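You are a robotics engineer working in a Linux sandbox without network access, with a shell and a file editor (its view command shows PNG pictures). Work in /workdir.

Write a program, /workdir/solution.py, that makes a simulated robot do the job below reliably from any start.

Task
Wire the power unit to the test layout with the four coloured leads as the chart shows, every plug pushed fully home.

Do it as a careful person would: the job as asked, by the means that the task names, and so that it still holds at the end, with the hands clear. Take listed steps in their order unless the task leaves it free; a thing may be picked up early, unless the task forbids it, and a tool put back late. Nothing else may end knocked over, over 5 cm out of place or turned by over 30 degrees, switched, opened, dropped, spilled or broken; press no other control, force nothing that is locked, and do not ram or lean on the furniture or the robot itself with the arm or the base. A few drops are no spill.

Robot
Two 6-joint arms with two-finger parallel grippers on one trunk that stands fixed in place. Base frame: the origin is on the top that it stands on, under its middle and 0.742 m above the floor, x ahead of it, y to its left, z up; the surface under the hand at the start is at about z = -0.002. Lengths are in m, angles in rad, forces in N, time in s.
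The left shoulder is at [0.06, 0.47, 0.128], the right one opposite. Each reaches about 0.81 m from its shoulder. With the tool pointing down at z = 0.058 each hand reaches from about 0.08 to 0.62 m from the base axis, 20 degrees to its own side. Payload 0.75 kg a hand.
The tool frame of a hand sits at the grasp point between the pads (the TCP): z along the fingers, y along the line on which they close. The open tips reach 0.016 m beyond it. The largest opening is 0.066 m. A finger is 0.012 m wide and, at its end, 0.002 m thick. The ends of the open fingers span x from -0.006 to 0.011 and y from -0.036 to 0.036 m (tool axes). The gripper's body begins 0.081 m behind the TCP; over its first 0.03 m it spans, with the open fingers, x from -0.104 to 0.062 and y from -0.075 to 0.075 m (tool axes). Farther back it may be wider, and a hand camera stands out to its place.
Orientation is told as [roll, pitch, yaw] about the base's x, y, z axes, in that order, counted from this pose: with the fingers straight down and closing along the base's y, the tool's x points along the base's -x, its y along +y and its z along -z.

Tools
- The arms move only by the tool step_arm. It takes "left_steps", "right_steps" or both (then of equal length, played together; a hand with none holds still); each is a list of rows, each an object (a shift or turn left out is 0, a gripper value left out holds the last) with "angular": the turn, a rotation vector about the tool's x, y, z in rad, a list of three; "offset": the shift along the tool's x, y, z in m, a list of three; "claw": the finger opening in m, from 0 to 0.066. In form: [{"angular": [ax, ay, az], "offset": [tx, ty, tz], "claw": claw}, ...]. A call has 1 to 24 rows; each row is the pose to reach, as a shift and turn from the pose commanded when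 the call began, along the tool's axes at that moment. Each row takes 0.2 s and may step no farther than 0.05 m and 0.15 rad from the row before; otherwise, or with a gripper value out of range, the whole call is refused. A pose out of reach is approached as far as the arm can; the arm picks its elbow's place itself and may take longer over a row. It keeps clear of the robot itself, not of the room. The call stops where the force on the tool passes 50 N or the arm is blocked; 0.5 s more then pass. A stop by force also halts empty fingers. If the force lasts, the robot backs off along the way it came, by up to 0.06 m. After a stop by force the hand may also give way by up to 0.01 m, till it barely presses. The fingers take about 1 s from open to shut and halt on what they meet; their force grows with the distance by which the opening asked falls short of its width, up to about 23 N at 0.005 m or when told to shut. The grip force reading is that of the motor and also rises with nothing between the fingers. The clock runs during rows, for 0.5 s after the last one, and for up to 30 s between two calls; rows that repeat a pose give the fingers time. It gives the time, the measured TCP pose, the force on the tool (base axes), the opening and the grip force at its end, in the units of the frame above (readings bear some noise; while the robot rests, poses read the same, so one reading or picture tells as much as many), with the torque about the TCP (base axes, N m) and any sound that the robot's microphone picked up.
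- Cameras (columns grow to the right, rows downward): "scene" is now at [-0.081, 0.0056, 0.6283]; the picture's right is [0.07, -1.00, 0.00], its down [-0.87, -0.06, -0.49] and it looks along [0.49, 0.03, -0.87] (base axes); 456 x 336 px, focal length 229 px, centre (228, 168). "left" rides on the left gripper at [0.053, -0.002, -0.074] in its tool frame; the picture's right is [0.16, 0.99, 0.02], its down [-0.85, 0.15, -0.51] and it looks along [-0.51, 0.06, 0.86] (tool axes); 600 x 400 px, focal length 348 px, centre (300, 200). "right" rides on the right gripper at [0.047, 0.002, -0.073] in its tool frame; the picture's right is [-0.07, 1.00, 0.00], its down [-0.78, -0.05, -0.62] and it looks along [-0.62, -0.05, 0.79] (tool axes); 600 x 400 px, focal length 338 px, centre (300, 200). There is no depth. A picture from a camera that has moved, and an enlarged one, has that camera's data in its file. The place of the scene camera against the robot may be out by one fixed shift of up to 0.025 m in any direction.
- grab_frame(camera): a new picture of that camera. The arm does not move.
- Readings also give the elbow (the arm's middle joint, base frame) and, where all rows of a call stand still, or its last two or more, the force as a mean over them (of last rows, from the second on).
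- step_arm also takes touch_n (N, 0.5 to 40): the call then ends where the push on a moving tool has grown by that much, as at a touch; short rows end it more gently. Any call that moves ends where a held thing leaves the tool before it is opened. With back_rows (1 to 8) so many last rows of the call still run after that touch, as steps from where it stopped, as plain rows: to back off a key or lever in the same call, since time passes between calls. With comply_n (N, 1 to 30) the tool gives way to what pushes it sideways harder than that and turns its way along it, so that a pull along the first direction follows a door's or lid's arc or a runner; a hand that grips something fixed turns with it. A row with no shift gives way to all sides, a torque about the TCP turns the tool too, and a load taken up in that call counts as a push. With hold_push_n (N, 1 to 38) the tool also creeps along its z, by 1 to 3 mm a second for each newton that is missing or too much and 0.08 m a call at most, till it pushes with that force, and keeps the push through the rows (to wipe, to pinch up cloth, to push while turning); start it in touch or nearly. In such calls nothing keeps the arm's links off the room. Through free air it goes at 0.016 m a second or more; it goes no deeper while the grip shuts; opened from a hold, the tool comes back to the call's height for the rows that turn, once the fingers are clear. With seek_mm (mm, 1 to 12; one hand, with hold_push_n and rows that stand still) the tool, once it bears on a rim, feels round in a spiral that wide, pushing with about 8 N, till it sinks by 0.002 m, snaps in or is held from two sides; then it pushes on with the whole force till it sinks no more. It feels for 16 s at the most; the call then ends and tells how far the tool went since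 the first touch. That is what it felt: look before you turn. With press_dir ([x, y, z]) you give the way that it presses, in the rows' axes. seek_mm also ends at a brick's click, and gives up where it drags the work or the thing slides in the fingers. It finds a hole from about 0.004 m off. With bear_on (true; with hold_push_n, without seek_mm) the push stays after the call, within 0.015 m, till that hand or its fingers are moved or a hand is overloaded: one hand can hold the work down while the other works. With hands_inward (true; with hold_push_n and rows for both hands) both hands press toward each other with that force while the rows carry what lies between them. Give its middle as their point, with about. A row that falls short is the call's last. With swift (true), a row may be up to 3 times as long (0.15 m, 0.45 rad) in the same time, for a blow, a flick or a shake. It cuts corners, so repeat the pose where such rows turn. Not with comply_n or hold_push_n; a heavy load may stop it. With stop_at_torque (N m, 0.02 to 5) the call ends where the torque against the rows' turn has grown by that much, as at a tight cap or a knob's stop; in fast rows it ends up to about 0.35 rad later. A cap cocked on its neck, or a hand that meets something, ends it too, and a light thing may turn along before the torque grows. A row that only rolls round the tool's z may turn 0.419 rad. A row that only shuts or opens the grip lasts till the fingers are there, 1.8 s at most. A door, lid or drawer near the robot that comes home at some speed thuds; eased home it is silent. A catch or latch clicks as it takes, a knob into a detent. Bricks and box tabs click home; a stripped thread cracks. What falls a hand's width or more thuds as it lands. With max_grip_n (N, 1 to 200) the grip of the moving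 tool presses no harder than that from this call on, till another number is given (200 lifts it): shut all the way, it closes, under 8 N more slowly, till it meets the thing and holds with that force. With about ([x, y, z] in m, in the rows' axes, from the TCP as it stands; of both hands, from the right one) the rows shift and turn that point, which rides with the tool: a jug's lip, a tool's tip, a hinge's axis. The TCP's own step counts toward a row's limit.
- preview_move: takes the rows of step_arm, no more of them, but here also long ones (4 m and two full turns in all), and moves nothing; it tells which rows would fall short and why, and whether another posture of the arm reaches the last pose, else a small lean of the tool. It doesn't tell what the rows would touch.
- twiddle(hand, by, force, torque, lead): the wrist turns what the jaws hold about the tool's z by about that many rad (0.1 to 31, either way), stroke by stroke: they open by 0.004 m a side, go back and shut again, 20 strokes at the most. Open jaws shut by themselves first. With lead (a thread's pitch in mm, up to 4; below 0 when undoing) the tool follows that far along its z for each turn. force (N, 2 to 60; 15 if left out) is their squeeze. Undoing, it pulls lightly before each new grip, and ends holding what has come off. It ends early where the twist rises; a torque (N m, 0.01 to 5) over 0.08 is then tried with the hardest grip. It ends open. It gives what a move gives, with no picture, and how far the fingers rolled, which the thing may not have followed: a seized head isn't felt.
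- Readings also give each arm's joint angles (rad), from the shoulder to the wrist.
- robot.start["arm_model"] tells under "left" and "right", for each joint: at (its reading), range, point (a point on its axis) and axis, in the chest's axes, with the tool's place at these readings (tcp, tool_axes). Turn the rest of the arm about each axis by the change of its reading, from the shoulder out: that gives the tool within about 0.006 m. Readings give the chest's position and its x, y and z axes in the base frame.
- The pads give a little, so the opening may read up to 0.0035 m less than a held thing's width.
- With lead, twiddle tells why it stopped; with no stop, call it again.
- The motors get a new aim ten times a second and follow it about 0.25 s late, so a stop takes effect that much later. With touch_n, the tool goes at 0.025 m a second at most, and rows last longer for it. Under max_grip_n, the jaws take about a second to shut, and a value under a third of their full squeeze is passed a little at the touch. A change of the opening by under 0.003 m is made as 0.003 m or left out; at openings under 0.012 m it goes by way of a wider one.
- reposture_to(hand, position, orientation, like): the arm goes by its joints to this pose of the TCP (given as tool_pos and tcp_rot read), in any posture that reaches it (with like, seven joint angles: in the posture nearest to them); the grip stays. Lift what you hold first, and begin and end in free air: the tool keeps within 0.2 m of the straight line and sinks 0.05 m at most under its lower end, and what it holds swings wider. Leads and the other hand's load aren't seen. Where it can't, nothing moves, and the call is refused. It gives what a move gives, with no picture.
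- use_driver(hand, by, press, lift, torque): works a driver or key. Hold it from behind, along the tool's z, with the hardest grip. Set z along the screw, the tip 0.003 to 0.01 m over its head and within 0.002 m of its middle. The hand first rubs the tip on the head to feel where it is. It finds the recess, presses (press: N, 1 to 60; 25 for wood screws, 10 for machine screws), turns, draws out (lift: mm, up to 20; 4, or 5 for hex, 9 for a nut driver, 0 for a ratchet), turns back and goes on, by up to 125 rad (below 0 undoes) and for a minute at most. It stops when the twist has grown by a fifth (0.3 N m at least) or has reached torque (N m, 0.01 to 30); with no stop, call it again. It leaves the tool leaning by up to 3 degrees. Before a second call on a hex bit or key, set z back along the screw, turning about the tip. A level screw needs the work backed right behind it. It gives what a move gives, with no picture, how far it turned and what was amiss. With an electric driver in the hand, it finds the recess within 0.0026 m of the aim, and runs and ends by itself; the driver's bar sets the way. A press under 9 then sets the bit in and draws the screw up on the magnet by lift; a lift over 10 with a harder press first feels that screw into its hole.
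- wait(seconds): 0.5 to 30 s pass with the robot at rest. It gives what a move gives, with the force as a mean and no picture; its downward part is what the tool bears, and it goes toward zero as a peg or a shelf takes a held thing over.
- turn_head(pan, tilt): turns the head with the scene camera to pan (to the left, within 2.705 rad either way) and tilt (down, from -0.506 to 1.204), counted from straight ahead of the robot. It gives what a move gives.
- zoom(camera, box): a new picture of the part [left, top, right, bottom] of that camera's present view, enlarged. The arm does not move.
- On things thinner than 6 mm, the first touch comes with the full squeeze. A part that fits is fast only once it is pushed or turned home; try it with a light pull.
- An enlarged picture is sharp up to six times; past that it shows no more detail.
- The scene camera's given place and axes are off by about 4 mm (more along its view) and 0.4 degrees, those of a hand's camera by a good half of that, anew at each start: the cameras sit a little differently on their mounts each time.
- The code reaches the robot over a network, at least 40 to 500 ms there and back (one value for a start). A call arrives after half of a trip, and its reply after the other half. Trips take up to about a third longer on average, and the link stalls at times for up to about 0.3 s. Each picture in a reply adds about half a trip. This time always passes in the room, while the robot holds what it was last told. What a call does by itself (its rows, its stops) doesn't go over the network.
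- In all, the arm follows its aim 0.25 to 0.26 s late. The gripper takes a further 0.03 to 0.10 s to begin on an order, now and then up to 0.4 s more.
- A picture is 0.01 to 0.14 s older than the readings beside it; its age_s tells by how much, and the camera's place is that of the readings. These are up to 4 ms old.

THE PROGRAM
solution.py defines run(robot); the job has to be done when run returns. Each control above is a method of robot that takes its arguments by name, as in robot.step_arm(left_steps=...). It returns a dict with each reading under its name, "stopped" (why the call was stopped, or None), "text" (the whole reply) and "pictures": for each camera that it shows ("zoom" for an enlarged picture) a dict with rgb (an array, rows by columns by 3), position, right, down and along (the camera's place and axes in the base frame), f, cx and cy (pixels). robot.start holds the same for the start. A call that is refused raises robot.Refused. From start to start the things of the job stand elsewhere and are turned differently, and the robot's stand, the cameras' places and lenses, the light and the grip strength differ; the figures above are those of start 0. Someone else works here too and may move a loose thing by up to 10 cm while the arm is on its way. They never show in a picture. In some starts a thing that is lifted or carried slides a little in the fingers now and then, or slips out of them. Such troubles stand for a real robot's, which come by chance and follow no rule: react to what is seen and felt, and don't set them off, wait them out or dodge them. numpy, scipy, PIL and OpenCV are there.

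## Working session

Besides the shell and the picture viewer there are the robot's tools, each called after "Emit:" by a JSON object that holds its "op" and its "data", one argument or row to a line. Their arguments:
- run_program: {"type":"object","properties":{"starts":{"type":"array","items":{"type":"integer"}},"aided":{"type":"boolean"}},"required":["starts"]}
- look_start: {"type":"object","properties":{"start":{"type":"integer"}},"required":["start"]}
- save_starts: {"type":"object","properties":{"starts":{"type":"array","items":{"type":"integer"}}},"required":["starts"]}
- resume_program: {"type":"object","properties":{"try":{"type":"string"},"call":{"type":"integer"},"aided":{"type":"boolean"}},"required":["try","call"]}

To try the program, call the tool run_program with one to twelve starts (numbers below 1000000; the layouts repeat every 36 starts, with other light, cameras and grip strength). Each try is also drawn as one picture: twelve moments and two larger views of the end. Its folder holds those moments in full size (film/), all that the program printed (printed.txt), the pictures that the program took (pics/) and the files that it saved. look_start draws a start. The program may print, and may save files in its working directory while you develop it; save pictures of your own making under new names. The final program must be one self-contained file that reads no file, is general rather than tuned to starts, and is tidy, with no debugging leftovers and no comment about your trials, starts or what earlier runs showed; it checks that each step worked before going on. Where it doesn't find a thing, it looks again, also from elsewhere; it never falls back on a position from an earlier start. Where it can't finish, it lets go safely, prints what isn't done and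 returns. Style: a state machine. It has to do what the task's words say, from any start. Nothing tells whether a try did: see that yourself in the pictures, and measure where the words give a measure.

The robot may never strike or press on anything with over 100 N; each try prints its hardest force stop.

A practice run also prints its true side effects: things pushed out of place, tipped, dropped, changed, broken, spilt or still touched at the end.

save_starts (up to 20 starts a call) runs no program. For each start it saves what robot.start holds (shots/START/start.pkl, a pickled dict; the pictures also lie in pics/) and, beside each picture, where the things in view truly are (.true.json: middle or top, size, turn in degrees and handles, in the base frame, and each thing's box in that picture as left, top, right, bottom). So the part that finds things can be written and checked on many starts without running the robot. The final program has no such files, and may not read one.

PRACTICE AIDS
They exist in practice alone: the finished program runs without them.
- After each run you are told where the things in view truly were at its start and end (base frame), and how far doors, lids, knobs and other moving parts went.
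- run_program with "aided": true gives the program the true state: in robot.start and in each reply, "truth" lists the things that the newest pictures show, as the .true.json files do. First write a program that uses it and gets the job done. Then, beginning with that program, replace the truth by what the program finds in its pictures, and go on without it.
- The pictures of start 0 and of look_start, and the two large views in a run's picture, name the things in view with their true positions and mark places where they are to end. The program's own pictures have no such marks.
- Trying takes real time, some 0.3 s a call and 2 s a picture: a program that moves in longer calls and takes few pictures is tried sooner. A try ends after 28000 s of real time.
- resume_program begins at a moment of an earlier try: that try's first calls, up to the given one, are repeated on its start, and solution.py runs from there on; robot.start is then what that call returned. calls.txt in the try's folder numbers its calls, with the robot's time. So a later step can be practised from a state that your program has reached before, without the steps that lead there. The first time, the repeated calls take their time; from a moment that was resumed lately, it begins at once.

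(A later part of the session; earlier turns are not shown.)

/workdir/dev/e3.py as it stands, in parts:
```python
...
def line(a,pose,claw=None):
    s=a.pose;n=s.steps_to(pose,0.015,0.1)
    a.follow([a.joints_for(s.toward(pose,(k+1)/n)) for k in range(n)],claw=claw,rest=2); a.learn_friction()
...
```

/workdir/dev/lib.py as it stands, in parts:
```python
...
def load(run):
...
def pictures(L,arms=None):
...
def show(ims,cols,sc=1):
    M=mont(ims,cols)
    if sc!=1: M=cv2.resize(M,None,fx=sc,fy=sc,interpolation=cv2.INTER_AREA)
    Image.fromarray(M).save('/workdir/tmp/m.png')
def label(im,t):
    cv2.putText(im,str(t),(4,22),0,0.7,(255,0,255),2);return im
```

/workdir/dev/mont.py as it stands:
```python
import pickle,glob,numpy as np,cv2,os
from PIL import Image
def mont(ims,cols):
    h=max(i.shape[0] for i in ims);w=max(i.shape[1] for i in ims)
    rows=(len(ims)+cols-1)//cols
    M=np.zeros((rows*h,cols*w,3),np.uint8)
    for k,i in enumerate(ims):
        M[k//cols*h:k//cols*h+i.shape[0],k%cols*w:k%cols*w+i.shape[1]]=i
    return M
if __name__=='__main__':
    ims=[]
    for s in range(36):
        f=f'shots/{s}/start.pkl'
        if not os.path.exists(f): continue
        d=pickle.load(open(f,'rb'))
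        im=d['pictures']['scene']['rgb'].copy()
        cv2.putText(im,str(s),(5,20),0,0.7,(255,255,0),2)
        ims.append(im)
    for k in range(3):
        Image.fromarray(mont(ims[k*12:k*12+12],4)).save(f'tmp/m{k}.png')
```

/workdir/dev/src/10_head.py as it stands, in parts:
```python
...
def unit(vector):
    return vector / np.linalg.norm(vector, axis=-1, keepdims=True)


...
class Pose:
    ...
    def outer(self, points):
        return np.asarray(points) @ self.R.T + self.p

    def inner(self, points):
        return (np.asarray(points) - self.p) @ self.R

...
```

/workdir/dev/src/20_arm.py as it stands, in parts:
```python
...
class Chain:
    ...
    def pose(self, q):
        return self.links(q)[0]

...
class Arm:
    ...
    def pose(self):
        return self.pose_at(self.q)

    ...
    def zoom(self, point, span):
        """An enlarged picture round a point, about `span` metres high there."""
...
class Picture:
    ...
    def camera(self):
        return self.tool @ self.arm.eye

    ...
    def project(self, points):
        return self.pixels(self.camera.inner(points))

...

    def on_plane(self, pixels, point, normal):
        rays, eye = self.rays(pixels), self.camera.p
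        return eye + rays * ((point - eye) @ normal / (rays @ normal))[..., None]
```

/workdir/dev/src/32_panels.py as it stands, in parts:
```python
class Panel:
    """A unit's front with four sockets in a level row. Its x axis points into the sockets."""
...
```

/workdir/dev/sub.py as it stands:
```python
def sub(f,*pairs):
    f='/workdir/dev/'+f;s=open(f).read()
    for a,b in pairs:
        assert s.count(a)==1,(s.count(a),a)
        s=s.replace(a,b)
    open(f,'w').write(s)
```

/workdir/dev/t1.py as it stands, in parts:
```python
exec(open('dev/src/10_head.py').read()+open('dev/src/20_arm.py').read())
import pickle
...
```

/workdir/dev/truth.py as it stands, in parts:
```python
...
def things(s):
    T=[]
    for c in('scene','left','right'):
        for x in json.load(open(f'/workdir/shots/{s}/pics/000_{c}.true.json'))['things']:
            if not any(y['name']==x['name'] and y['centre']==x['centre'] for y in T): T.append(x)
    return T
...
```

Emit:
{"op": "run_program", "data": {
  "starts": [0,1,2,4,8,9,10,14,18,22,28,31],
  "aided": true
}}

```text
start 0: the program ran to its end; ended at 77 s after 40 calls; force stops 0; side effects: none; picture: runs/012_start0/film.png
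truly, at the start (base frame, m): red lead middle [0.217, -0.02, 0.002]; red plug middle [0.284, 0.25, 0.004], turned 62.0 degrees; red plug middle [0.215, -0.308, 0.004], turned 143.0 degrees; blue lead middle [0.238, 0.021, 0.0]; blue plug middle [0.168, 0.286, 0.004], turned 49.0 degrees; blue plug middle [0.288, -0.24, 0.004], turned 51.0 degrees; green lead middle [0.327, 0.135, 0.0]; green plug middle [0.307, 0.435, 0.004], turned -4.0 degrees; green plug middle [0.35, -0.165, 0.004], turned -175.0 degrees; yellow lead middle [0.21, 0.074, 0.001]; yellow plug middle [0.213, 0.37, 0.004], turned 47.0 degrees; yellow plug middle [0.16, -0.216, 0.004], turned 119.0 degrees; test layout chart middle [0.59, 0.073, 0.125], turned -86.0 degrees
truly, at the end (base frame, m): red lead middle [0.217, -0.02, 0.002]; red plug middle [0.284, 0.25, 0.004], turned 62.0 degrees; red plug middle [0.215, -0.308, 0.004], turned 143.0 degrees; blue lead middle [0.238, 0.021, 0.0]; blue plug middle [0.168, 0.286, 0.004], turned 49.0 degrees; blue plug middle [0.288, -0.24, 0.004], turned 51.0 degrees; green lead middle [0.327, 0.135, 0.0]; green plug middle [0.307, 0.435, 0.004], turned -4.0 degrees; green plug middle [0.35, -0.165, 0.004], turned -175.0 degrees; yellow lead middle [0.21, 0.074, 0.001]; yellow plug middle [0.213, 0.37, 0.004], turned 47.0 degrees; yellow plug middle [0.16, -0.216, 0.004], turned 119.0 degrees; yellow model paint pot middle [0.618, -0.346, 0.02], turned -57.0 degrees; test layout chart middle [0.59, 0.073, 0.125], turned -86.0 degrees; grey model paint pot middle [0.606, -0.219, 0.02], turned 86.0 degrees; brown model paint pot middle [0.647, -0.399, 0.02], turned -91.0 degrees
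28, in run
    try: _run(_Rec(robot))
         ~~~~^^^^^^^^^^^^^
  File "solution.py", line 585, in run
    ok=room.face(a,pn.pose.p,sight,[(a.side*(yaw+dy)+pn.pose.yaw,tilt-dt,roll,dist+dd) for dy in(0,0.3,-0.3) for dt in(0,0.15,0.3) for dd in(0,0.05)],0.03)
  File "solution.py", line 565, in face
    self.go(arm, pose)
    ~~~~~~~^^^^^^^^^^^
  File "solution.py", line 555, in go
    arm.follow(self.way(arm, pose))
               ~~~~~~~~^^^^^^^^^^^
  File "solution.py", line 552, in way
    raise Setback(f"no free way for the {arm.name} arm")
<run_path>.Setback: no free way for the left arm

start 1: the program ran to its end; ended at 84 s after 40 calls; force stops 0; side effects: none; picture: runs/012_start1/film.png
truly, at the start (base frame, m): red lead middle [0.287, -0.013, -0.007]; red plug middle [0.248, 0.285, -0.003], turned 0.0 degrees; red plug middle [0.329, -0.31, -0.003], turned -155.0 degrees; blue lead middle [0.101, -0.028, -0.007]; blue plug middle [0.021, 0.261, -0.003], turned -23.0 degrees; blue plug middle [0.182, -0.317, -0.003], turned 51.0 degrees; green lead middle [0.162, 0.012, -0.007]; green plug middle [0.091, 0.303, -0.003], turned -68.0 degrees; green plug middle [0.236, -0.279, -0.003], turned -89.0 degrees; yellow lead middle [0.151, 0.115, -0.005]; yellow plug middle [0.192, 0.389, -0.003], turned 20.0 degrees; yellow plug middle [0.102, -0.15, -0.003], turned 63.0 degrees; test layout chart middle [0.554, 0.096, 0.12], turned -86.0 degrees; grey model paint pot middle [0.574, -0.223, 0.015], turned 35.0 degrees
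truly, at the end (base frame, m): red lead middle [0.287, -0.013, -0.007]; red plug middle [0.248, 0.285, -0.003], turned 0.0 degrees; red plug middle [0.329, -0.31, -0.003], turned -155.0 degrees; blue lead middle [0.101, -0.028, -0.007]; blue plug middle [0.021, 0.261, -0.003], turned -23.0 degrees; blue plug middle [0.182, -0.317, -0.003], turned 51.0 degrees; green lead middle [0.162, 0.012, -0.007]; green plug middle [0.091, 0.303, -0.003], turned -68.0 degrees; green plug middle [0.236, -0.279, -0.003], turned -89.0 degrees; yellow lead middle [0.151, 0.115, -0.005]; yellow plug middle [0.192, 0.389, -0.003], turned 20.0 degrees; yellow plug middle [0.102, -0.15, -0.003], turned 63.0 degrees; test layout chart middle [0.554, 0.096, 0.12], turned -86.0 degrees; grey model paint pot middle [0.574, -0.223, 0.015], turned 35.0 degrees; blue model paint pot middle [0.595, -0.287, 0.015], turned 23.0 degrees; brown model paint pot middle [0.611, -0.405, 0.015], turned -74.0 degrees
28, in run
    try: _run(_Rec(robot))
         ~~~~^^^^^^^^^^^^^
  File "solution.py", line 585, in run
    ok=room.face(a,pn.pose.p,sight,[(a.side*(yaw+dy)+pn.pose.yaw,tilt-dt,roll,dist+dd) for dy in(0,0.3,-0.3) for dt in(0,0.15,0.3) for dd in(0,0.05)],0.03)
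  File "solution.py", line 565, in face
    self.go(arm, pose)
    ~~~~~~~^^^^^^^^^^^
  File "solution.py", line 555, in go
    arm.follow(self.way(arm, pose))
               ~~~~~~~~^^^^^^^^^^^
  File "solution.py", line 552, in way
    raise Setback(f"no free way for the {arm.name} arm")
<run_path>.Setback: no free way for the left arm

start 2: the program ran to its end; ended at 174 s after 87 calls; force stops 0; side effects: none; picture: runs/012_start2/film.png
truly, at the start (base frame, m): red lead middle [0.384, -0.048, -0.003]; red plug middle [0.38, 0.252, 0.001], turned -11.0 degrees; red plug middle [0.39, -0.347, 0.001], turned -157.0 degrees; blue lead middle [0.143, -0.092, -0.003]; blue plug middle [0.143, 0.179, 0.001], turned 41.0 degrees; blue plug middle [0.181, -0.353, 0.001], turned 120.0 degrees; green lead middle [0.334, 0.027, -0.003]; green plug middle [0.363, 0.301, 0.001], turned 118.0 degrees; green plug middle [0.313, -0.261, 0.001], turned 135.0 degrees; yellow lead middle [0.267, 0.02, -0.003]; yellow plug middle [0.251, 0.319, 0.001], turned 9.0 degrees; yellow plug middle [0.283, -0.279, 0.001], turned -161.0 degrees; test layout chart middle [0.647, 0.069, 0.131], turned -89.0 degrees
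truly, at the end (base frame, m): red lead middle [0.384, -0.048, -0.003]; red plug middle [0.38, 0.252, 0.001], turned -11.0 degrees; red plug middle [0.39, -0.347, 0.001], turned -157.0 degrees; blue lead middle [0.143, -0.092, -0.003]; blue plug middle [0.143, 0.179, 0.001], turned 41.0 degrees; blue plug middle [0.181, -0.353, 0.001], turned 120.0 degrees; green lead middle [0.334, 0.027, -0.003]; green plug middle [0.313, -0.261, 0.001], turned 135.0 degrees; yellow lead middle [0.267, 0.02, -0.003]; yellow plug middle [0.251, 0.319, 0.001], turned 9.0 degrees; yellow plug middle [0.283, -0.279, 0.001], turned -161.0 degrees; blue model paint pot middle [0.671, -0.309, 0.019], turned 49.0 degrees; grey model paint pot middle [0.659, -0.207, 0.019], turned 34.0 degrees; brown model paint pot middle [0.689, -0.396, 0.019], turned -84.0 degrees

start 4: the program ran to its end; ended at 138 s after 87 calls; force stops 0; side effects: none; picture: runs/012_start4/film.png
truly, at the start (base frame, m): red lead middle [0.327, -0.043, -0.002]; red plug middle [0.297, 0.246, 0.001], turned 25.0 degrees; red plug middle [0.36, -0.324, 0.001], turned -49.0 degrees; blue lead middle [0.178, -0.093, -0.003]; blue plug middle [0.17, 0.188, 0.001], turned 66.0 degrees; blue plug middle [0.193, -0.38, 0.001], turned 84.0 degrees; green lead middle [0.34, 0.028, -0.003]; green plug middle [0.296, 0.309, 0.001], turned 57.0 degrees; green plug middle [0.375, -0.252, 0.001], turned 108.0 degrees; yellow lead middle [0.142, 0.02, -0.003]; yellow plug middle [0.063, 0.289, 0.001], turned 70.0 degrees; yellow plug middle [0.262, -0.241, 0.001], turned 124.0 degrees; test layout chart middle [0.612, 0.125, 0.131], turned -83.0 degrees
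truly, at the end (base frame, m): red lead middle [0.327, -0.043, -0.002]; red plug middle [0.297, 0.246, 0.001], turned 25.0 degrees; red plug middle [0.36, -0.324, 0.001], turned -49.0 degrees; blue lead middle [0.178, -0.093, -0.003]; blue plug middle [0.17, 0.188, 0.001], turned 66.0 degrees; blue plug middle [0.193, -0.38, 0.001], turned 84.0 degrees; green lead middle [0.34, 0.028, -0.003]; green plug middle [0.296, 0.309, 0.001], turned 57.0 degrees; green plug middle [0.375, -0.252, 0.001], turned 108.0 degrees; yellow lead middle [0.142, 0.02, -0.003]; yellow plug middle [0.063, 0.289, 0.001], turned 70.0 degrees; yellow plug middle [0.262, -0.241, 0.001], turned 124.0 degrees; test layout chart middle [0.612, 0.125, 0.131], turned -83.0 degrees; brown model paint pot middle [0.673, -0.333, 0.018], turned -22.0 degrees

start 8: the program ran to its end; ended at 144 s after 85 calls; force stops 0; side effects: none; picture: runs/012_start8/film.png
truly, at the start (base frame, m): red lead middle [0.31, 0.009, -0.003]; red plug middle [0.325, 0.304, 0.0], turned 2.0 degrees; red plug middle [0.247, -0.266, 0.0], turned 102.0 degrees; blue lead middle [0.216, 0.054, -0.003]; blue plug middle [0.219, -0.244, 0.0], turned 61.0 degrees; green lead middle [0.374, 0.147, -0.003]; green plug middle [0.406, 0.441, 0.0], turned 10.0 degrees; green plug middle [0.335, -0.144, 0.0], turned 138.0 degrees; yellow lead middle [0.259, 0.158, -0.003]; yellow plug middle [0.336, 0.415, 0.0], turned -98.0 degrees; test layout chart middle [0.616, 0.054, 0.122], turned -96.0 degrees
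truly, at the end (base frame, m): red lead middle [0.31, 0.009, -0.003]; red plug middle [0.325, 0.304, 0.0], turned 2.0 degrees; red plug middle [0.247, -0.266, 0.0], turned 102.0 degrees; blue lead middle [0.216, 0.054, -0.003]; blue plug middle [0.184, 0.347, 0.0], turned -18.0 degrees; blue plug middle [0.219, -0.244, 0.0], turned 61.0 degrees; green lead middle [0.374, 0.147, -0.003]; green plug middle [0.335, -0.144, 0.0], turned 138.0 degrees; yellow lead middle [0.259, 0.158, -0.003]; yellow plug middle [0.336, 0.415, 0.0], turned -98.0 degrees; yellow plug middle [0.155, -0.083, 0.0], turned 75.0 degrees; yellow model paint pot middle [0.593, -0.348, 0.016], turned -57.0 degrees; brown model paint pot middle [0.593, -0.43, 0.016], turned -115.0 degrees; grey model paint pot middle [0.604, -0.269, 0.016], turned 94.0 degrees; blue model paint pot middle [0.641, -0.33, 0.016], turned 6.0 degrees; test layout chart middle [0.616, 0.054, 0.122], turned -96.0 degrees

start 9: the program ran to its end; ended at 133 s after 86 calls; force stops 0; side effects: none; picture: runs/012_start9/film.png
truly, at the start (base frame, m): red lead middle [0.263, 0.01, 0.0]; red plug middle [0.284, 0.273, 0.004], turned 96.0 degrees; red plug middle [0.245, -0.278, 0.004], turned 121.0 degrees; blue lead middle [0.102, 0.001, 0.0]; blue plug middle [0.176, 0.248, 0.004], turned 112.0 degrees; blue plug middle [0.126, -0.282, 0.004], turned 68.0 degrees; green lead middle [0.333, 0.109, 0.0]; green plug middle [0.348, 0.392, 0.004], turned 115.0 degrees; green plug middle [0.327, -0.169, 0.004], turned 111.0 degrees; yellow lead middle [0.215, 0.097, 0.0]; yellow plug middle [0.23, 0.389, 0.004], turned 100.0 degrees; yellow plug middle [0.188, -0.185, 0.004], turned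 55.0 degrees; test layout chart middle [0.621, 0.06, 0.132], turned -92.0 degrees
truly, at the end (base frame, m): red lead middle [0.263, 0.01, 0.0]; red plug middle [0.245, -0.278, 0.004], turned 121.0 degrees; blue lead middle [0.102, 0.001, 0.0]; blue plug middle [0.176, 0.248, 0.004], turned 112.0 degrees; blue plug middle [0.126, -0.282, 0.004], turned 68.0 degrees; green lead middle [0.333, 0.109, 0.0]; green plug middle [0.327, -0.169, 0.004], turned 111.0 degrees; yellow lead middle [0.215, 0.097, 0.0]; yellow plug middle [0.23, 0.389, 0.004], turned 100.0 degrees; yellow plug middle [0.188, -0.185, 0.004], turned 55.0 degrees; yellow model paint pot middle [0.625, -0.341, 0.023], turned 3.0 degrees; grey model paint pot middle [0.628, -0.241, 0.023], turned 93.0 degrees; brown model paint pot middle [0.649, -0.42, 0.023], turned -81.0 degrees; blue model paint pot middle [0.656, -0.298, 0.023], turned 40.0 degrees; test layout chart middle [0.621, 0.06, 0.132], turned -92.0 degrees

start 10: the program ran to its end; ended at 161 s after 86 calls; force stops 0; side effects: none; picture: runs/012_start10/film.png
truly, at the start (base frame, m): red lead middle [0.274, -0.006, -0.002]; red plug middle [0.296, 0.287, 0.002], turned 28.0 degrees; red plug middle [0.288, -0.305, 0.002], turned 158.0 degrees; blue lead middle [0.201, -0.012, -0.002]; blue plug middle [0.177, 0.26, 0.002], turned 169.0 degrees; blue plug middle [0.259, -0.287, 0.002], turned 18.0 degrees; green lead middle [0.32, 0.056, -0.002]; green plug middle [0.348, 0.341, 0.002], turned 108.0 degrees; green plug middle [0.37, -0.21, 0.002], turned 51.0 degrees; yellow lead middle [0.236, 0.123, -0.001]; yellow plug middle [0.265, 0.417, 0.002], turned 19.0 degrees; yellow plug middle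 [0.269, -0.169, 0.002], turned 112.0 degrees; test layout chart middle [0.621, 0.083, 0.132], turned -89.0 degrees; grey model paint pot middle [0.676, -0.223, 0.019], turned 82.0 degrees; yellow model paint pot middle [0.632, -0.33, 0.019], turned -61.0 degrees
truly, at the end (base frame, m): red lead middle [0.274, -0.006, -0.002]; red plug middle [0.296, 0.287, 0.002], turned 28.0 degrees; red plug middle [0.288, -0.305, 0.002], turned 158.0 degrees; blue lead middle [0.201, -0.012, -0.002]; blue plug middle [0.177, 0.26, 0.002], turned 169.0 degrees; blue plug middle [0.259, -0.287, 0.002], turned 18.0 degrees; green lead middle [0.32, 0.056, -0.002]; green plug middle [0.37, -0.21, 0.002], turned 51.0 degrees; yellow lead middle [0.236, 0.123, -0.001]; yellow plug middle [0.265, 0.417, 0.002], turned 19.0 degrees; yellow plug middle [0.269, -0.169, 0.002], turned 112.0 degrees; yellow model paint pot middle [0.632, -0.33, 0.019], turned -61.0 degrees; brown model paint pot middle [0.657, -0.416, 0.019], turned -82.0 degrees; test layout chart middle [0.621, 0.083, 0.132], turned -89.0 degrees

start 14: the program ran to its end; ended at 155 s after 96 calls; force stops 0; side effects: none; picture: runs/012_start14/film.png
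truly, at the start (base frame, m): red lead middle [0.327, -0.002, -0.006]; red plug middle [0.358, 0.298, -0.002], turned 1.0 degrees; red plug middle [0.298, -0.301, -0.002], turned 169.0 degrees; blue lead middle [0.121, 0.028, -0.006]; blue plug middle [0.121, 0.301, -0.002], turned 48.0 degrees; blue plug middle [0.151, -0.261, -0.002], turned 83.0 degrees; green lead middle [0.306, 0.123, -0.006]; green plug middle [0.347, 0.421, -0.002], turned -1.0 degrees; green plug middle [0.267, -0.175, -0.002], turned 168.0 degrees; yellow lead middle [0.186, 0.137, -0.006]; yellow plug middle [0.214, 0.407, -0.002], turned 44.0 degrees; yellow plug middle [0.208, -0.137, -0.002], turned 155.0 degrees; test layout chart middle [0.6, 0.076, 0.128], turned -94.0 degrees; grey model paint pot middle [0.595, -0.184, 0.015], turned 107.0 degrees
truly, at the end (base frame, m): red lead middle [0.327, -0.002, -0.006]; red plug middle [0.358, 0.298, -0.002], turned 1.0 degrees; red plug middle [0.298, -0.301, -0.002], turned 169.0 degrees; blue lead middle [0.121, 0.028, -0.006]; blue plug middle [0.121, 0.301, -0.002], turned 48.0 degrees; blue plug middle [0.151, -0.261, -0.002], turned 83.0 degrees; green lead middle [0.306, 0.123, -0.006]; green plug middle [0.347, 0.421, -0.002], turned -1.0 degrees; green plug middle [0.267, -0.175, -0.002], turned 168.0 degrees; yellow lead middle [0.186, 0.137, -0.006]; yellow plug middle [0.214, 0.407, -0.002], turned 44.0 degrees; yellow plug middle [0.208, -0.137, -0.002], turned 155.0 degrees; yellow model paint pot middle [0.573, -0.365, 0.015], turned -80.0 degrees; blue model paint pot middle [0.594, -0.286, 0.015], turned 56.0 degrees; grey model paint pot middle [0.595, -0.184, 0.015], turned 107.0 degrees; test layout chart middle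 [0.6, 0.076, 0.128], turned -94.0 degrees

start 18: the program ran to its end; ended at 156 s after 82 calls; force stops 0; side effects: none; picture: runs/012_start18/film.png
truly, at the start (base frame, m): red lead middle [0.182, 0.012, -0.001]; red plug middle [0.119, 0.294, 0.002], turned 167.0 degrees; red plug middle [0.309, -0.257, 0.002], turned 20.0 degrees; blue lead middle [0.198, 0.084, -0.001]; blue plug middle [0.17, 0.32, 0.002], turned -167.0 degrees; blue plug middle [0.181, -0.179, 0.002], turned 49.0 degrees; green lead middle [0.303, 0.229, -0.002]; green plug middle [0.283, 0.492, 0.002], turned 50.0 degrees; green plug middle [0.331, -0.048, 0.002], turned -151.0 degrees; yellow lead middle [0.23, 0.244, -0.002]; yellow plug middle [0.222, 0.537, 0.002], turned 40.0 degrees; yellow plug middle [0.175, -0.047, 0.002], turned 78.0 degrees; test layout chart middle [0.601, 0.136, 0.119], turned -91.0 degrees
truly, at the end (base frame, m): red lead middle [0.182, 0.012, -0.001]; red plug middle [0.119, 0.294, 0.002], turned 167.0 degrees; red plug middle [0.309, -0.257, 0.002], turned 20.0 degrees; blue lead middle [0.198, 0.084, -0.001]; blue plug middle [0.17, 0.32, 0.002], turned -167.0 degrees; blue plug middle [0.181, -0.179, 0.002], turned 49.0 degrees; green lead middle [0.303, 0.229, -0.002]; green plug middle [0.283, 0.492, 0.002], turned 50.0 degrees; green plug middle [0.331, -0.048, 0.002], turned -151.0 degrees; yellow lead middle [0.23, 0.244, -0.002]; yellow plug middle [0.222, 0.537, 0.002], turned 40.0 degrees; yellow plug middle [0.175, -0.047, 0.002], turned 78.0 degrees; yellow model paint pot middle [0.623, -0.307, 0.019], turned -82.0 degrees; test layout chart middle [0.601, 0.136, 0.119], turned -91.0 degrees; brown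 model paint pot middle [0.646, -0.381, 0.019], turned -96.0 degrees; blue model paint pot middle [0.649, -0.253, 0.019], turned 3.0 degrees

start 22: the program ran to its end; ended at 151 s after 83 calls; force stops 0; side effects: none; picture: runs/012_start22/film.png
truly, at the start (base frame, m): red lead middle [0.309, 0.043, -0.006]; red plug middle [0.294, 0.343, -0.002], turned 163.0 degrees; red plug middle [0.328, -0.256, -0.002], turned -82.0 degrees; blue lead middle [0.151, 0.072, -0.005]; blue plug middle [0.14, 0.337, -0.002], turned 135.0 degrees; blue plug middle [0.168, -0.182, -0.002], turned -24.0 degrees; green lead middle [0.333, 0.044, -0.004]; green plug middle [0.359, 0.311, -0.002], turned 55.0 degrees; green plug middle [0.288, -0.213, -0.002], turned 41.0 degrees; yellow lead middle [0.114, 0.127, -0.006]; yellow plug middle [0.224, 0.401, -0.002], turned -175.0 degrees; yellow plug middle [0.125, -0.145, -0.002], turned 41.0 degrees; test layout chart middle [0.615, 0.094, 0.117], turned -93.0 degrees; grey model paint pot middle [0.614, -0.216, 0.014], turned 41.0 degrees; blue model paint pot middle [0.598, -0.273, 0.014], turned 56.0 degrees
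truly, at the end (base frame, m): red lead middle [0.309, 0.043, -0.006]; red plug middle [0.294, 0.343, -0.002], turned 163.0 degrees; red plug middle [0.328, -0.256, -0.002], turned -82.0 degrees; blue lead middle [0.151, 0.072, -0.005]; blue plug middle [0.14, 0.337, -0.002], turned 135.0 degrees; blue plug middle [0.168, -0.182, -0.002], turned -24.0 degrees; green lead middle [0.333, 0.044, -0.004]; green plug middle [0.359, 0.311, -0.002], turned 55.0 degrees; green plug middle [0.288, -0.213, -0.002], turned 41.0 degrees; yellow lead middle [0.114, 0.127, -0.006]; yellow plug middle [0.224, 0.401, -0.002], turned -175.0 degrees; yellow plug middle [0.125, -0.145, -0.002], turned 41.0 degrees; blue model paint pot middle [0.598, -0.273, 0.014], turned 56.0 degrees; yellow model paint pot middle [0.638, -0.336, 0.014], turned -41.0 degrees; grey model paint pot middle [0.614, -0.216, 0.014], turned 41.0 degrees; test layout chart middle [0.615, 0.094, 0.117], turned -93.0 degrees

start 28: the program ran to its end; ended at 103 s after 69 calls; force stops 0; side effects: none; picture: runs/012_start28/film.png
truly, at the start (base frame, m): red lead middle [0.355, -0.139, 0.001]; red plug middle [0.319, 0.155, 0.004], turned 15.0 degrees; red plug middle [0.393, -0.434, 0.004], turned 119.0 degrees; blue lead middle [0.202, -0.058, 0.001]; blue plug middle [0.207, 0.227, 0.004], turned 53.0 degrees; blue plug middle [0.18, -0.342, 0.004], turned 20.0 degrees; green lead middle [0.276, 0.009, 0.001]; green plug middle [0.237, 0.306, 0.004], turned -76.0 degrees; green plug middle [0.317, -0.289, 0.004], turned -91.0 degrees; yellow lead middle [0.347, 0.043, 0.001]; yellow plug middle [0.34, 0.34, 0.004], turned 46.0 degrees; yellow plug middle [0.325,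 -0.251, 0.004], turned -15.0 degrees; test layout chart middle [0.64, -0.027, 0.135], turned -94.0 degrees; grey model paint pot middle [0.599, -0.38, 0.022], turned 14.0 degrees
truly, at the end (base frame, m): red lead middle [0.355, -0.139, 0.001]; red plug middle [0.319, 0.155, 0.004], turned 15.0 degrees; red plug middle [0.393, -0.434, 0.004], turned 119.0 degrees; blue lead middle [0.202, -0.058, 0.001]; blue plug middle [0.207, 0.227, 0.004], turned 53.0 degrees; blue plug middle [0.18, -0.342, 0.004], turned 20.0 degrees; green lead middle [0.276, 0.009, 0.001]; green plug middle [0.237, 0.306, 0.004], turned -76.0 degrees; green plug middle [0.317, -0.289, 0.004], turned -91.0 degrees; yellow lead middle [0.347, 0.043, 0.001]; yellow plug middle [0.34, 0.34, 0.004], turned 46.0 degrees; yellow plug middle [0.325, -0.251, 0.004], turned -15.0 degrees; grey model paint pot middle [0.599, -0.38, 0.022], turned 14.0 degrees; brown model paint pot middle [0.617, -0.504, 0.022], turned -119.0 degrees; blue model paint pot middle [0.659, -0.403, 0.022], turned 27.0 degrees; yellow model paint pot middle [0.651, -0.455, 0.022], turned -23.0 degrees

start 31: the program ran to its end; ended at 134 s after 82 calls; force stops 0; side effects: none; picture: runs/012_start31/film.png
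truly, at the start (base frame, m): red lead middle [0.221, 0.055, 0.001]; red plug middle [0.21, 0.307, 0.005], turned 104.0 degrees; red plug middle [0.203, -0.222, 0.005], turned 117.0 degrees; blue lead middle [0.129, 0.074, 0.001]; blue plug middle [0.14, 0.363, 0.005], turned 29.0 degrees; blue plug middle [0.143, -0.215, 0.005], turned 71.0 degrees; green lead middle [0.303, 0.186, 0.001]; green plug middle [0.202, 0.43, 0.005], turned 100.0 degrees; green plug middle [0.326, -0.076, 0.005], turned 86.0 degrees; yellow lead middle [0.175, 0.062, 0.001]; yellow plug middle [0.158, 0.363, 0.005], turned -69.0 degrees; yellow plug middle [0.18, -0.238, 0.005], turned -104.0 degrees; test layout chart middle [0.595, 0.152, 0.134], turned -89.0 degrees
truly, at the end (base frame, m): red lead middle [0.221, 0.055, 0.001]; red plug middle [0.21, 0.307, 0.005], turned 104.0 degrees; red plug middle [0.203, -0.222, 0.005], turned 117.0 degrees; blue lead middle [0.129, 0.074, 0.001]; blue plug middle [0.14, 0.363, 0.005], turned 29.0 degrees; blue plug middle [0.143, -0.215, 0.005], turned 71.0 degrees; green lead middle [0.303, 0.186, 0.001]; green plug middle [0.202, 0.43, 0.005], turned 100.0 degrees; green plug middle [0.326, -0.076, 0.005], turned 86.0 degrees; yellow lead middle [0.175, 0.062, 0.001]; yellow plug middle [0.158, 0.363, 0.005], turned -69.0 degrees; yellow plug middle [0.18, -0.238, 0.005], turned -104.0 degrees; test layout chart middle [0.595, 0.152, 0.134], turned -89.0 degrees; blue model paint pot middle [0.609, -0.237, 0.021], turned 50.0 degrees; yellow model paint pot middle [0.657, -0.31, 0.021], turned -58.0 degrees; brown model paint pot middle [0.675, -0.382, 0.021], turned -88.0 degrees
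```

```bash
cd /workdir; grep -e CAL -e False -e '!!' -e Error -e Setback runs/012_start*/out.txt | cut -c10-
```

```text
start0/out.txt:    raise Setback(f"no free way for the {arm.name} arm")
start0/out.txt:<run_path>.Setback: no free way for the left arm
start1/out.txt:    raise Setback(f"no free way for the {arm.name} arm")
start1/out.txt:<run_path>.Setback: no free way for the left arm
start10/out.txt:[55] CAL 0.0003049755975132976 [array([0.4028, 0.2913, 0.0302, 0.0358, 0.0521]), array([ 0.4167, -0.0719,  0.03  ,  0.0377,  0.0656])] -0.0038951767385347197
start14/out.txt:[34] right 0.9 0.7 False [ 1.36  0.69  0.8  -0.54  1.78  1.77]
start14/out.txt:[66] CAL 0.00024111334811974543 [array([ 0.378 ,  0.3136,  0.0268, -0.0423,  0.0539]), array([ 0.3623, -0.0476,  0.0267, -0.0444,  0.0679])] -0.007256747061568994
start18/out.txt:[20] right 0.1 0.5 False [ 1.42  0.61  1.05 -0.41  1.71  1.06]
start18/out.txt:[22] right 0.9 0.7 False [ 1.39  0.59  1.05 -0.54  1.53  1.59]
start18/out.txt:[22] right 0.9 0.1 False [ 1.39  0.59  1.05 -0.54  1.53  1.59]
start18/out.txt:[52] CAL 0.00031358977890604537 [array([ 0.3769,  0.3454,  0.0287, -0.0148,  0.0536]), array([ 0.3708, -0.0157,  0.0291, -0.0188,  0.0672])] -0.005118555110025111
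start2/out.txt:[56] CAL 0.0002629848816993577 [array([0.4124, 0.2787, 0.0281, 0.02  , 0.0519]), array([ 0.4192, -0.0838,  0.0284,  0.0172,  0.0654])] -0.005742026718052788
start22/out.txt:[22] right 0.9 0.7 False [ 1.38  0.68  0.99 -0.66  1.67  1.85]
start22/out.txt:[53] CAL 0.00020604007735839194 [array([ 0.3957,  0.3149,  0.0252, -0.0414,  0.0533]), array([ 0.3841, -0.0438,  0.0243, -0.0371,  0.0668])] -0.009240136098742545
start28/out.txt:[33] left -0.9 0.15 False [ 0.42 -0.1   1.61  0.08  1.83  0.42]
start28/out.txt:[33] left -0.7 0.7 False [ 0.42 -0.1   1.61  0.08  1.83  0.42]
start28/out.txt:[35] left 0 0.75 False [ 1.27  0.45  1.5  -0.5   1.58  1.55]
start28/out.txt:[35] left 0 0.4 False [ 1.27  0.45  1.5  -0.5   1.58  1.55]
start28/out.txt:[35] left 0.1 0.5 False [ 1.27  0.45  1.5  -0.5   1.58  1.55]
start28/out.txt:[41] left 0 0.25 False [ 1.02  0.43  1.16 -0.1   1.59  1.92]
start28/out.txt:[41] left 0 0 False [ 1.02  0.43  1.16 -0.1   1.59  1.92]
start28/out.txt:[42] CAL 0.00018874060351408567 [array([ 0.4274,  0.2039,  0.0304, -0.0614,  0.0521]), array([ 0.4126, -0.1715,  0.0307, -0.0927,  0.0656])] -0.0034017169226184356
start28/out.txt:[42] scan 0.3 0.5 False [ 0.42 -0.1   1.6   0.07  1.83  0.44]
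start28/out.txt:[52] scan 0.13 0.3 False [1.25 0.01 1.61 0.46 1.63 1.29]
start31/out.txt:[22] right 0.9 0.7 False [ 1.38  0.81  0.54 -0.56  1.84  1.6 ]
start31/out.txt:[22] right 0.9 0.1 False [ 1.38  0.81  0.54 -0.56  1.84  1.6 ]
start31/out.txt:[52] CAL 0.00025120656222571186 [array([0.3611, 0.3557, 0.0302, 0.0284, 0.0539]), array([ 0.3695, -0.0021,  0.0323,  0.0354,  0.0677])] -0.0027122716997979024
start4/out.txt:[56] CAL 0.00025930123496365636 [array([0.3671, 0.3066, 0.026 , 0.1205, 0.0512]), array([ 0.4104, -0.0523,  0.026 ,  0.1177,  0.0643])] -0.007982302719245098
start8/out.txt:[55] CAL 0.00031956324695229046 [array([ 0.405 ,  0.2859,  0.0302, -0.1022,  0.0503]), array([ 0.3934, -0.0834,  0.0288, -0.123 ,  0.0636])] -0.0045152543259377315
start9/out.txt:[55] CAL 0.00030041726421802645 [array([ 0.404 ,  0.2661,  0.0322, -0.0497,  0.051 ]), array([ 0.4002, -0.0935,  0.0294, -0.0447,  0.0642])] -0.003196058613583491
```

```bash
cd /workdir/dev; python3 - <<'EOF'
from sub import sub
sub('src/20_arm.py',('''    def on_plane(self, pixels, point, normal):''','''    def colours_at(self, points):
        """A picture of a grid of points; black where they are out of view."""
        return cv2.remap(self.rgb, self.project(points).astype(np.float32), None, cv2.INTER_LINEAR)

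    def on_plane(self, pixels, point, normal):'''))
EOF
cat >> lib.py <<'EOF'
def calibrated(run):
    L=load(run);arms,P=pictures(L);E,V=pickle.load(open(f'/workdir/runs/{run}/cal.pkl','rb'))
    for h,a in arms.items(): a.errors=E[h]
    return L,arms,P,[Panel(v) for v in V]
def table_z(s):
    from truth import things
    return [t for t in things(s%36) if 'chart' in t['name']][0]['foot_top_z'][0]
EOF
cat > t5.py <<'EOF'
from lib import *
ims=[]
for s in map(int,sys.argv[1:]):
    L,arms,P,pn=calibrated(f'012_start{s}');z=table_z(s)
    r=0.0015
    ys=np.arange(0.78,0.1,-r);xs=np.arange(0.62,-0.08,-r)
    G=np.stack(np.broadcast_arrays(xs[:,None],ys[None],z),-1)
    best=np.zeros(G.shape[:2]);M=np.zeros(G.shape,'u1')
    fm=np.percentile([p.rgb.max(2) for p in P if p.arm.name=='left' and p.f<400],75,axis=0);fm=cv2.erode((fm>0.62*np.median(fm[:60])).astype('u1'),np.ones((9,9)))
    for p in P:
        if p.arm.name!='left' or p.f>400: continue
        im=p.colours_at(G);ok=cv2.remap(fm,p.project(G).astype('f4'),None,0)*(p.camera.inner(G)[...,2]>0.05)
        w=ok*unit(p.camera.p-G)[...,2];M[w>best]=im[w>best];best=np.maximum(best,w)
    M=np.clip(M*(130/np.median(M[200:350,250:400],axis=(0,1))),0,255).astype('u1')
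    px=lambda x:(int((0.78-x[1])/r),int((0.62-x[0])/r))
    for y in np.arange(0.1,0.8,0.1):
        for x in np.arange(0,0.7,0.1): cv2.circle(M,px((x,y)),1,(255,0,255),-1)
    cv2.line(M,px(pn[0].pose.outer([-0.5,0.335,0])),px(pn[0].pose.outer([0.2,0.335,0])),(255,255,0),1)
    cv2.circle(M,px((0.06,0.47)),int(0.085/r),(0,255,255),1)
    ims.append(label(M,s))
show(ims,4)
EOF
python3 t5.py 2 4 8 14 18 22 28 31
```

```text
(no output)
```

View /workdir/tmp/m.png

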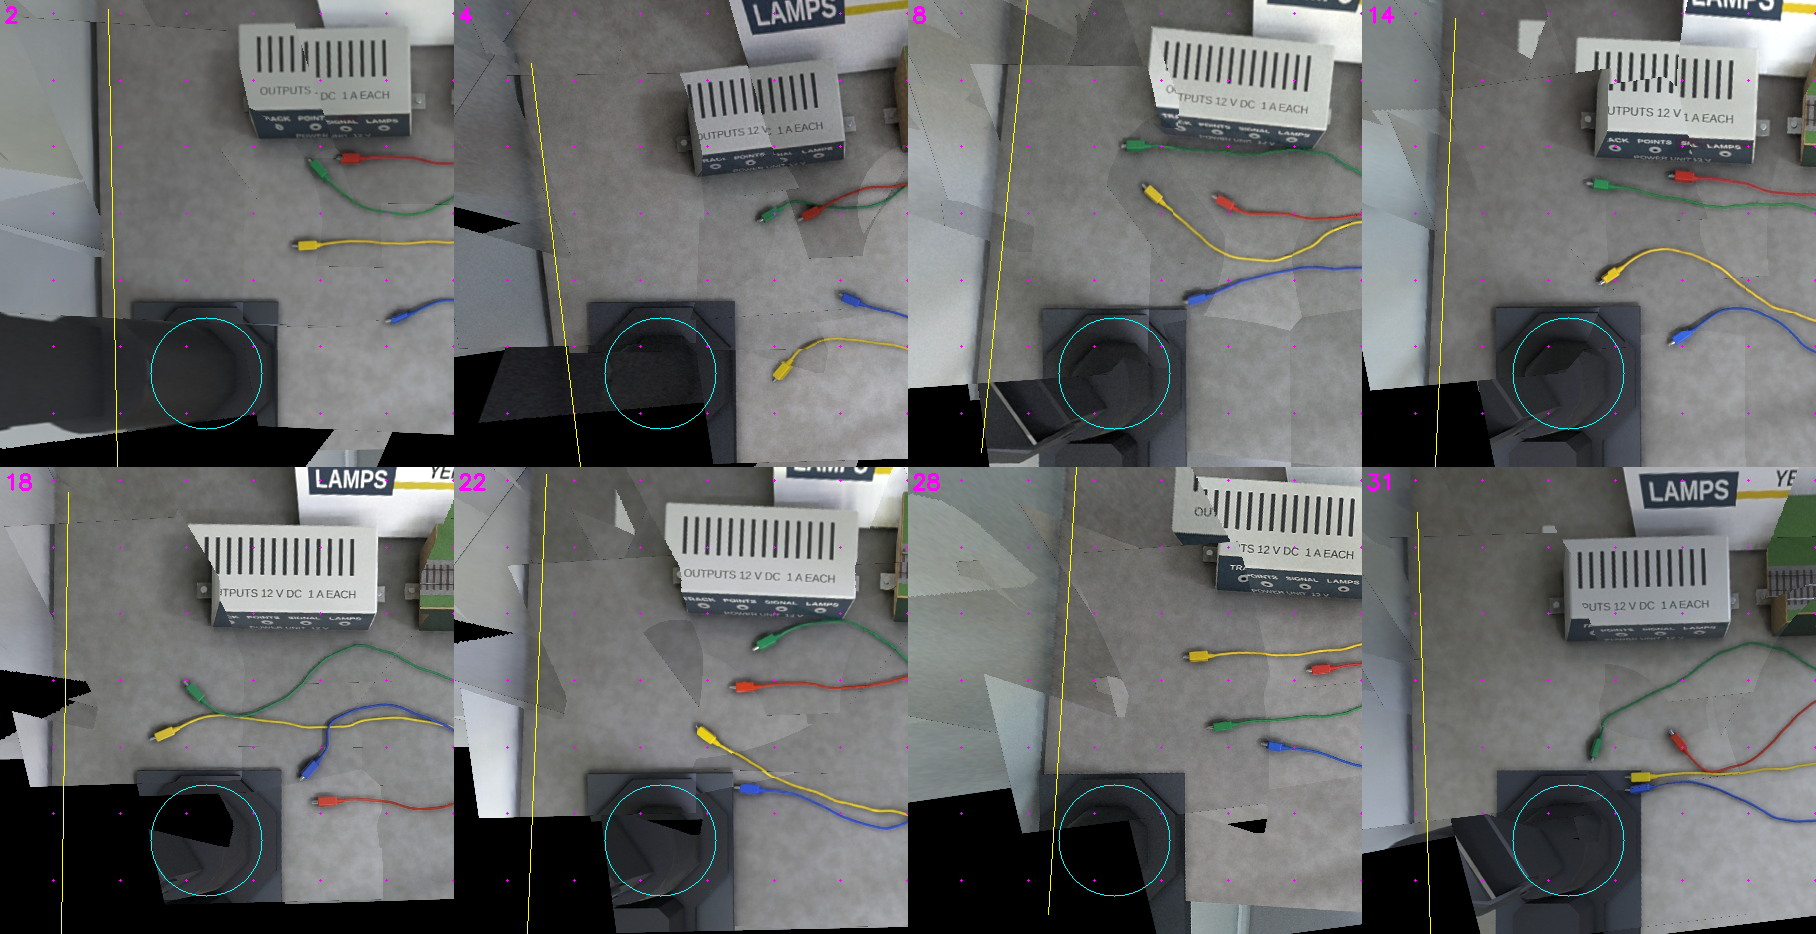

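```bash
cd /workdir; python3 - <<'EOF'
import sys;sys.path.insert(0,'dev')
from lib import *
ims=[]
for s in (2,4,8,9,10,14,18,22,28,31):
    fs=sorted(glob.glob(f'runs/012_start{s}/pics/*zoom.png'))[:8]
    r=[cv2.resize(np.array(Image.open(f).convert('RGB')),None,fx=.37,fy=.37,interpolation=cv2.INTER_AREA) for f in fs]
    r+=[r[0]*0]*(8-len(r));label(r[0],s);ims+=r
show(ims,8)
EOF
```

```text
(no output)
```

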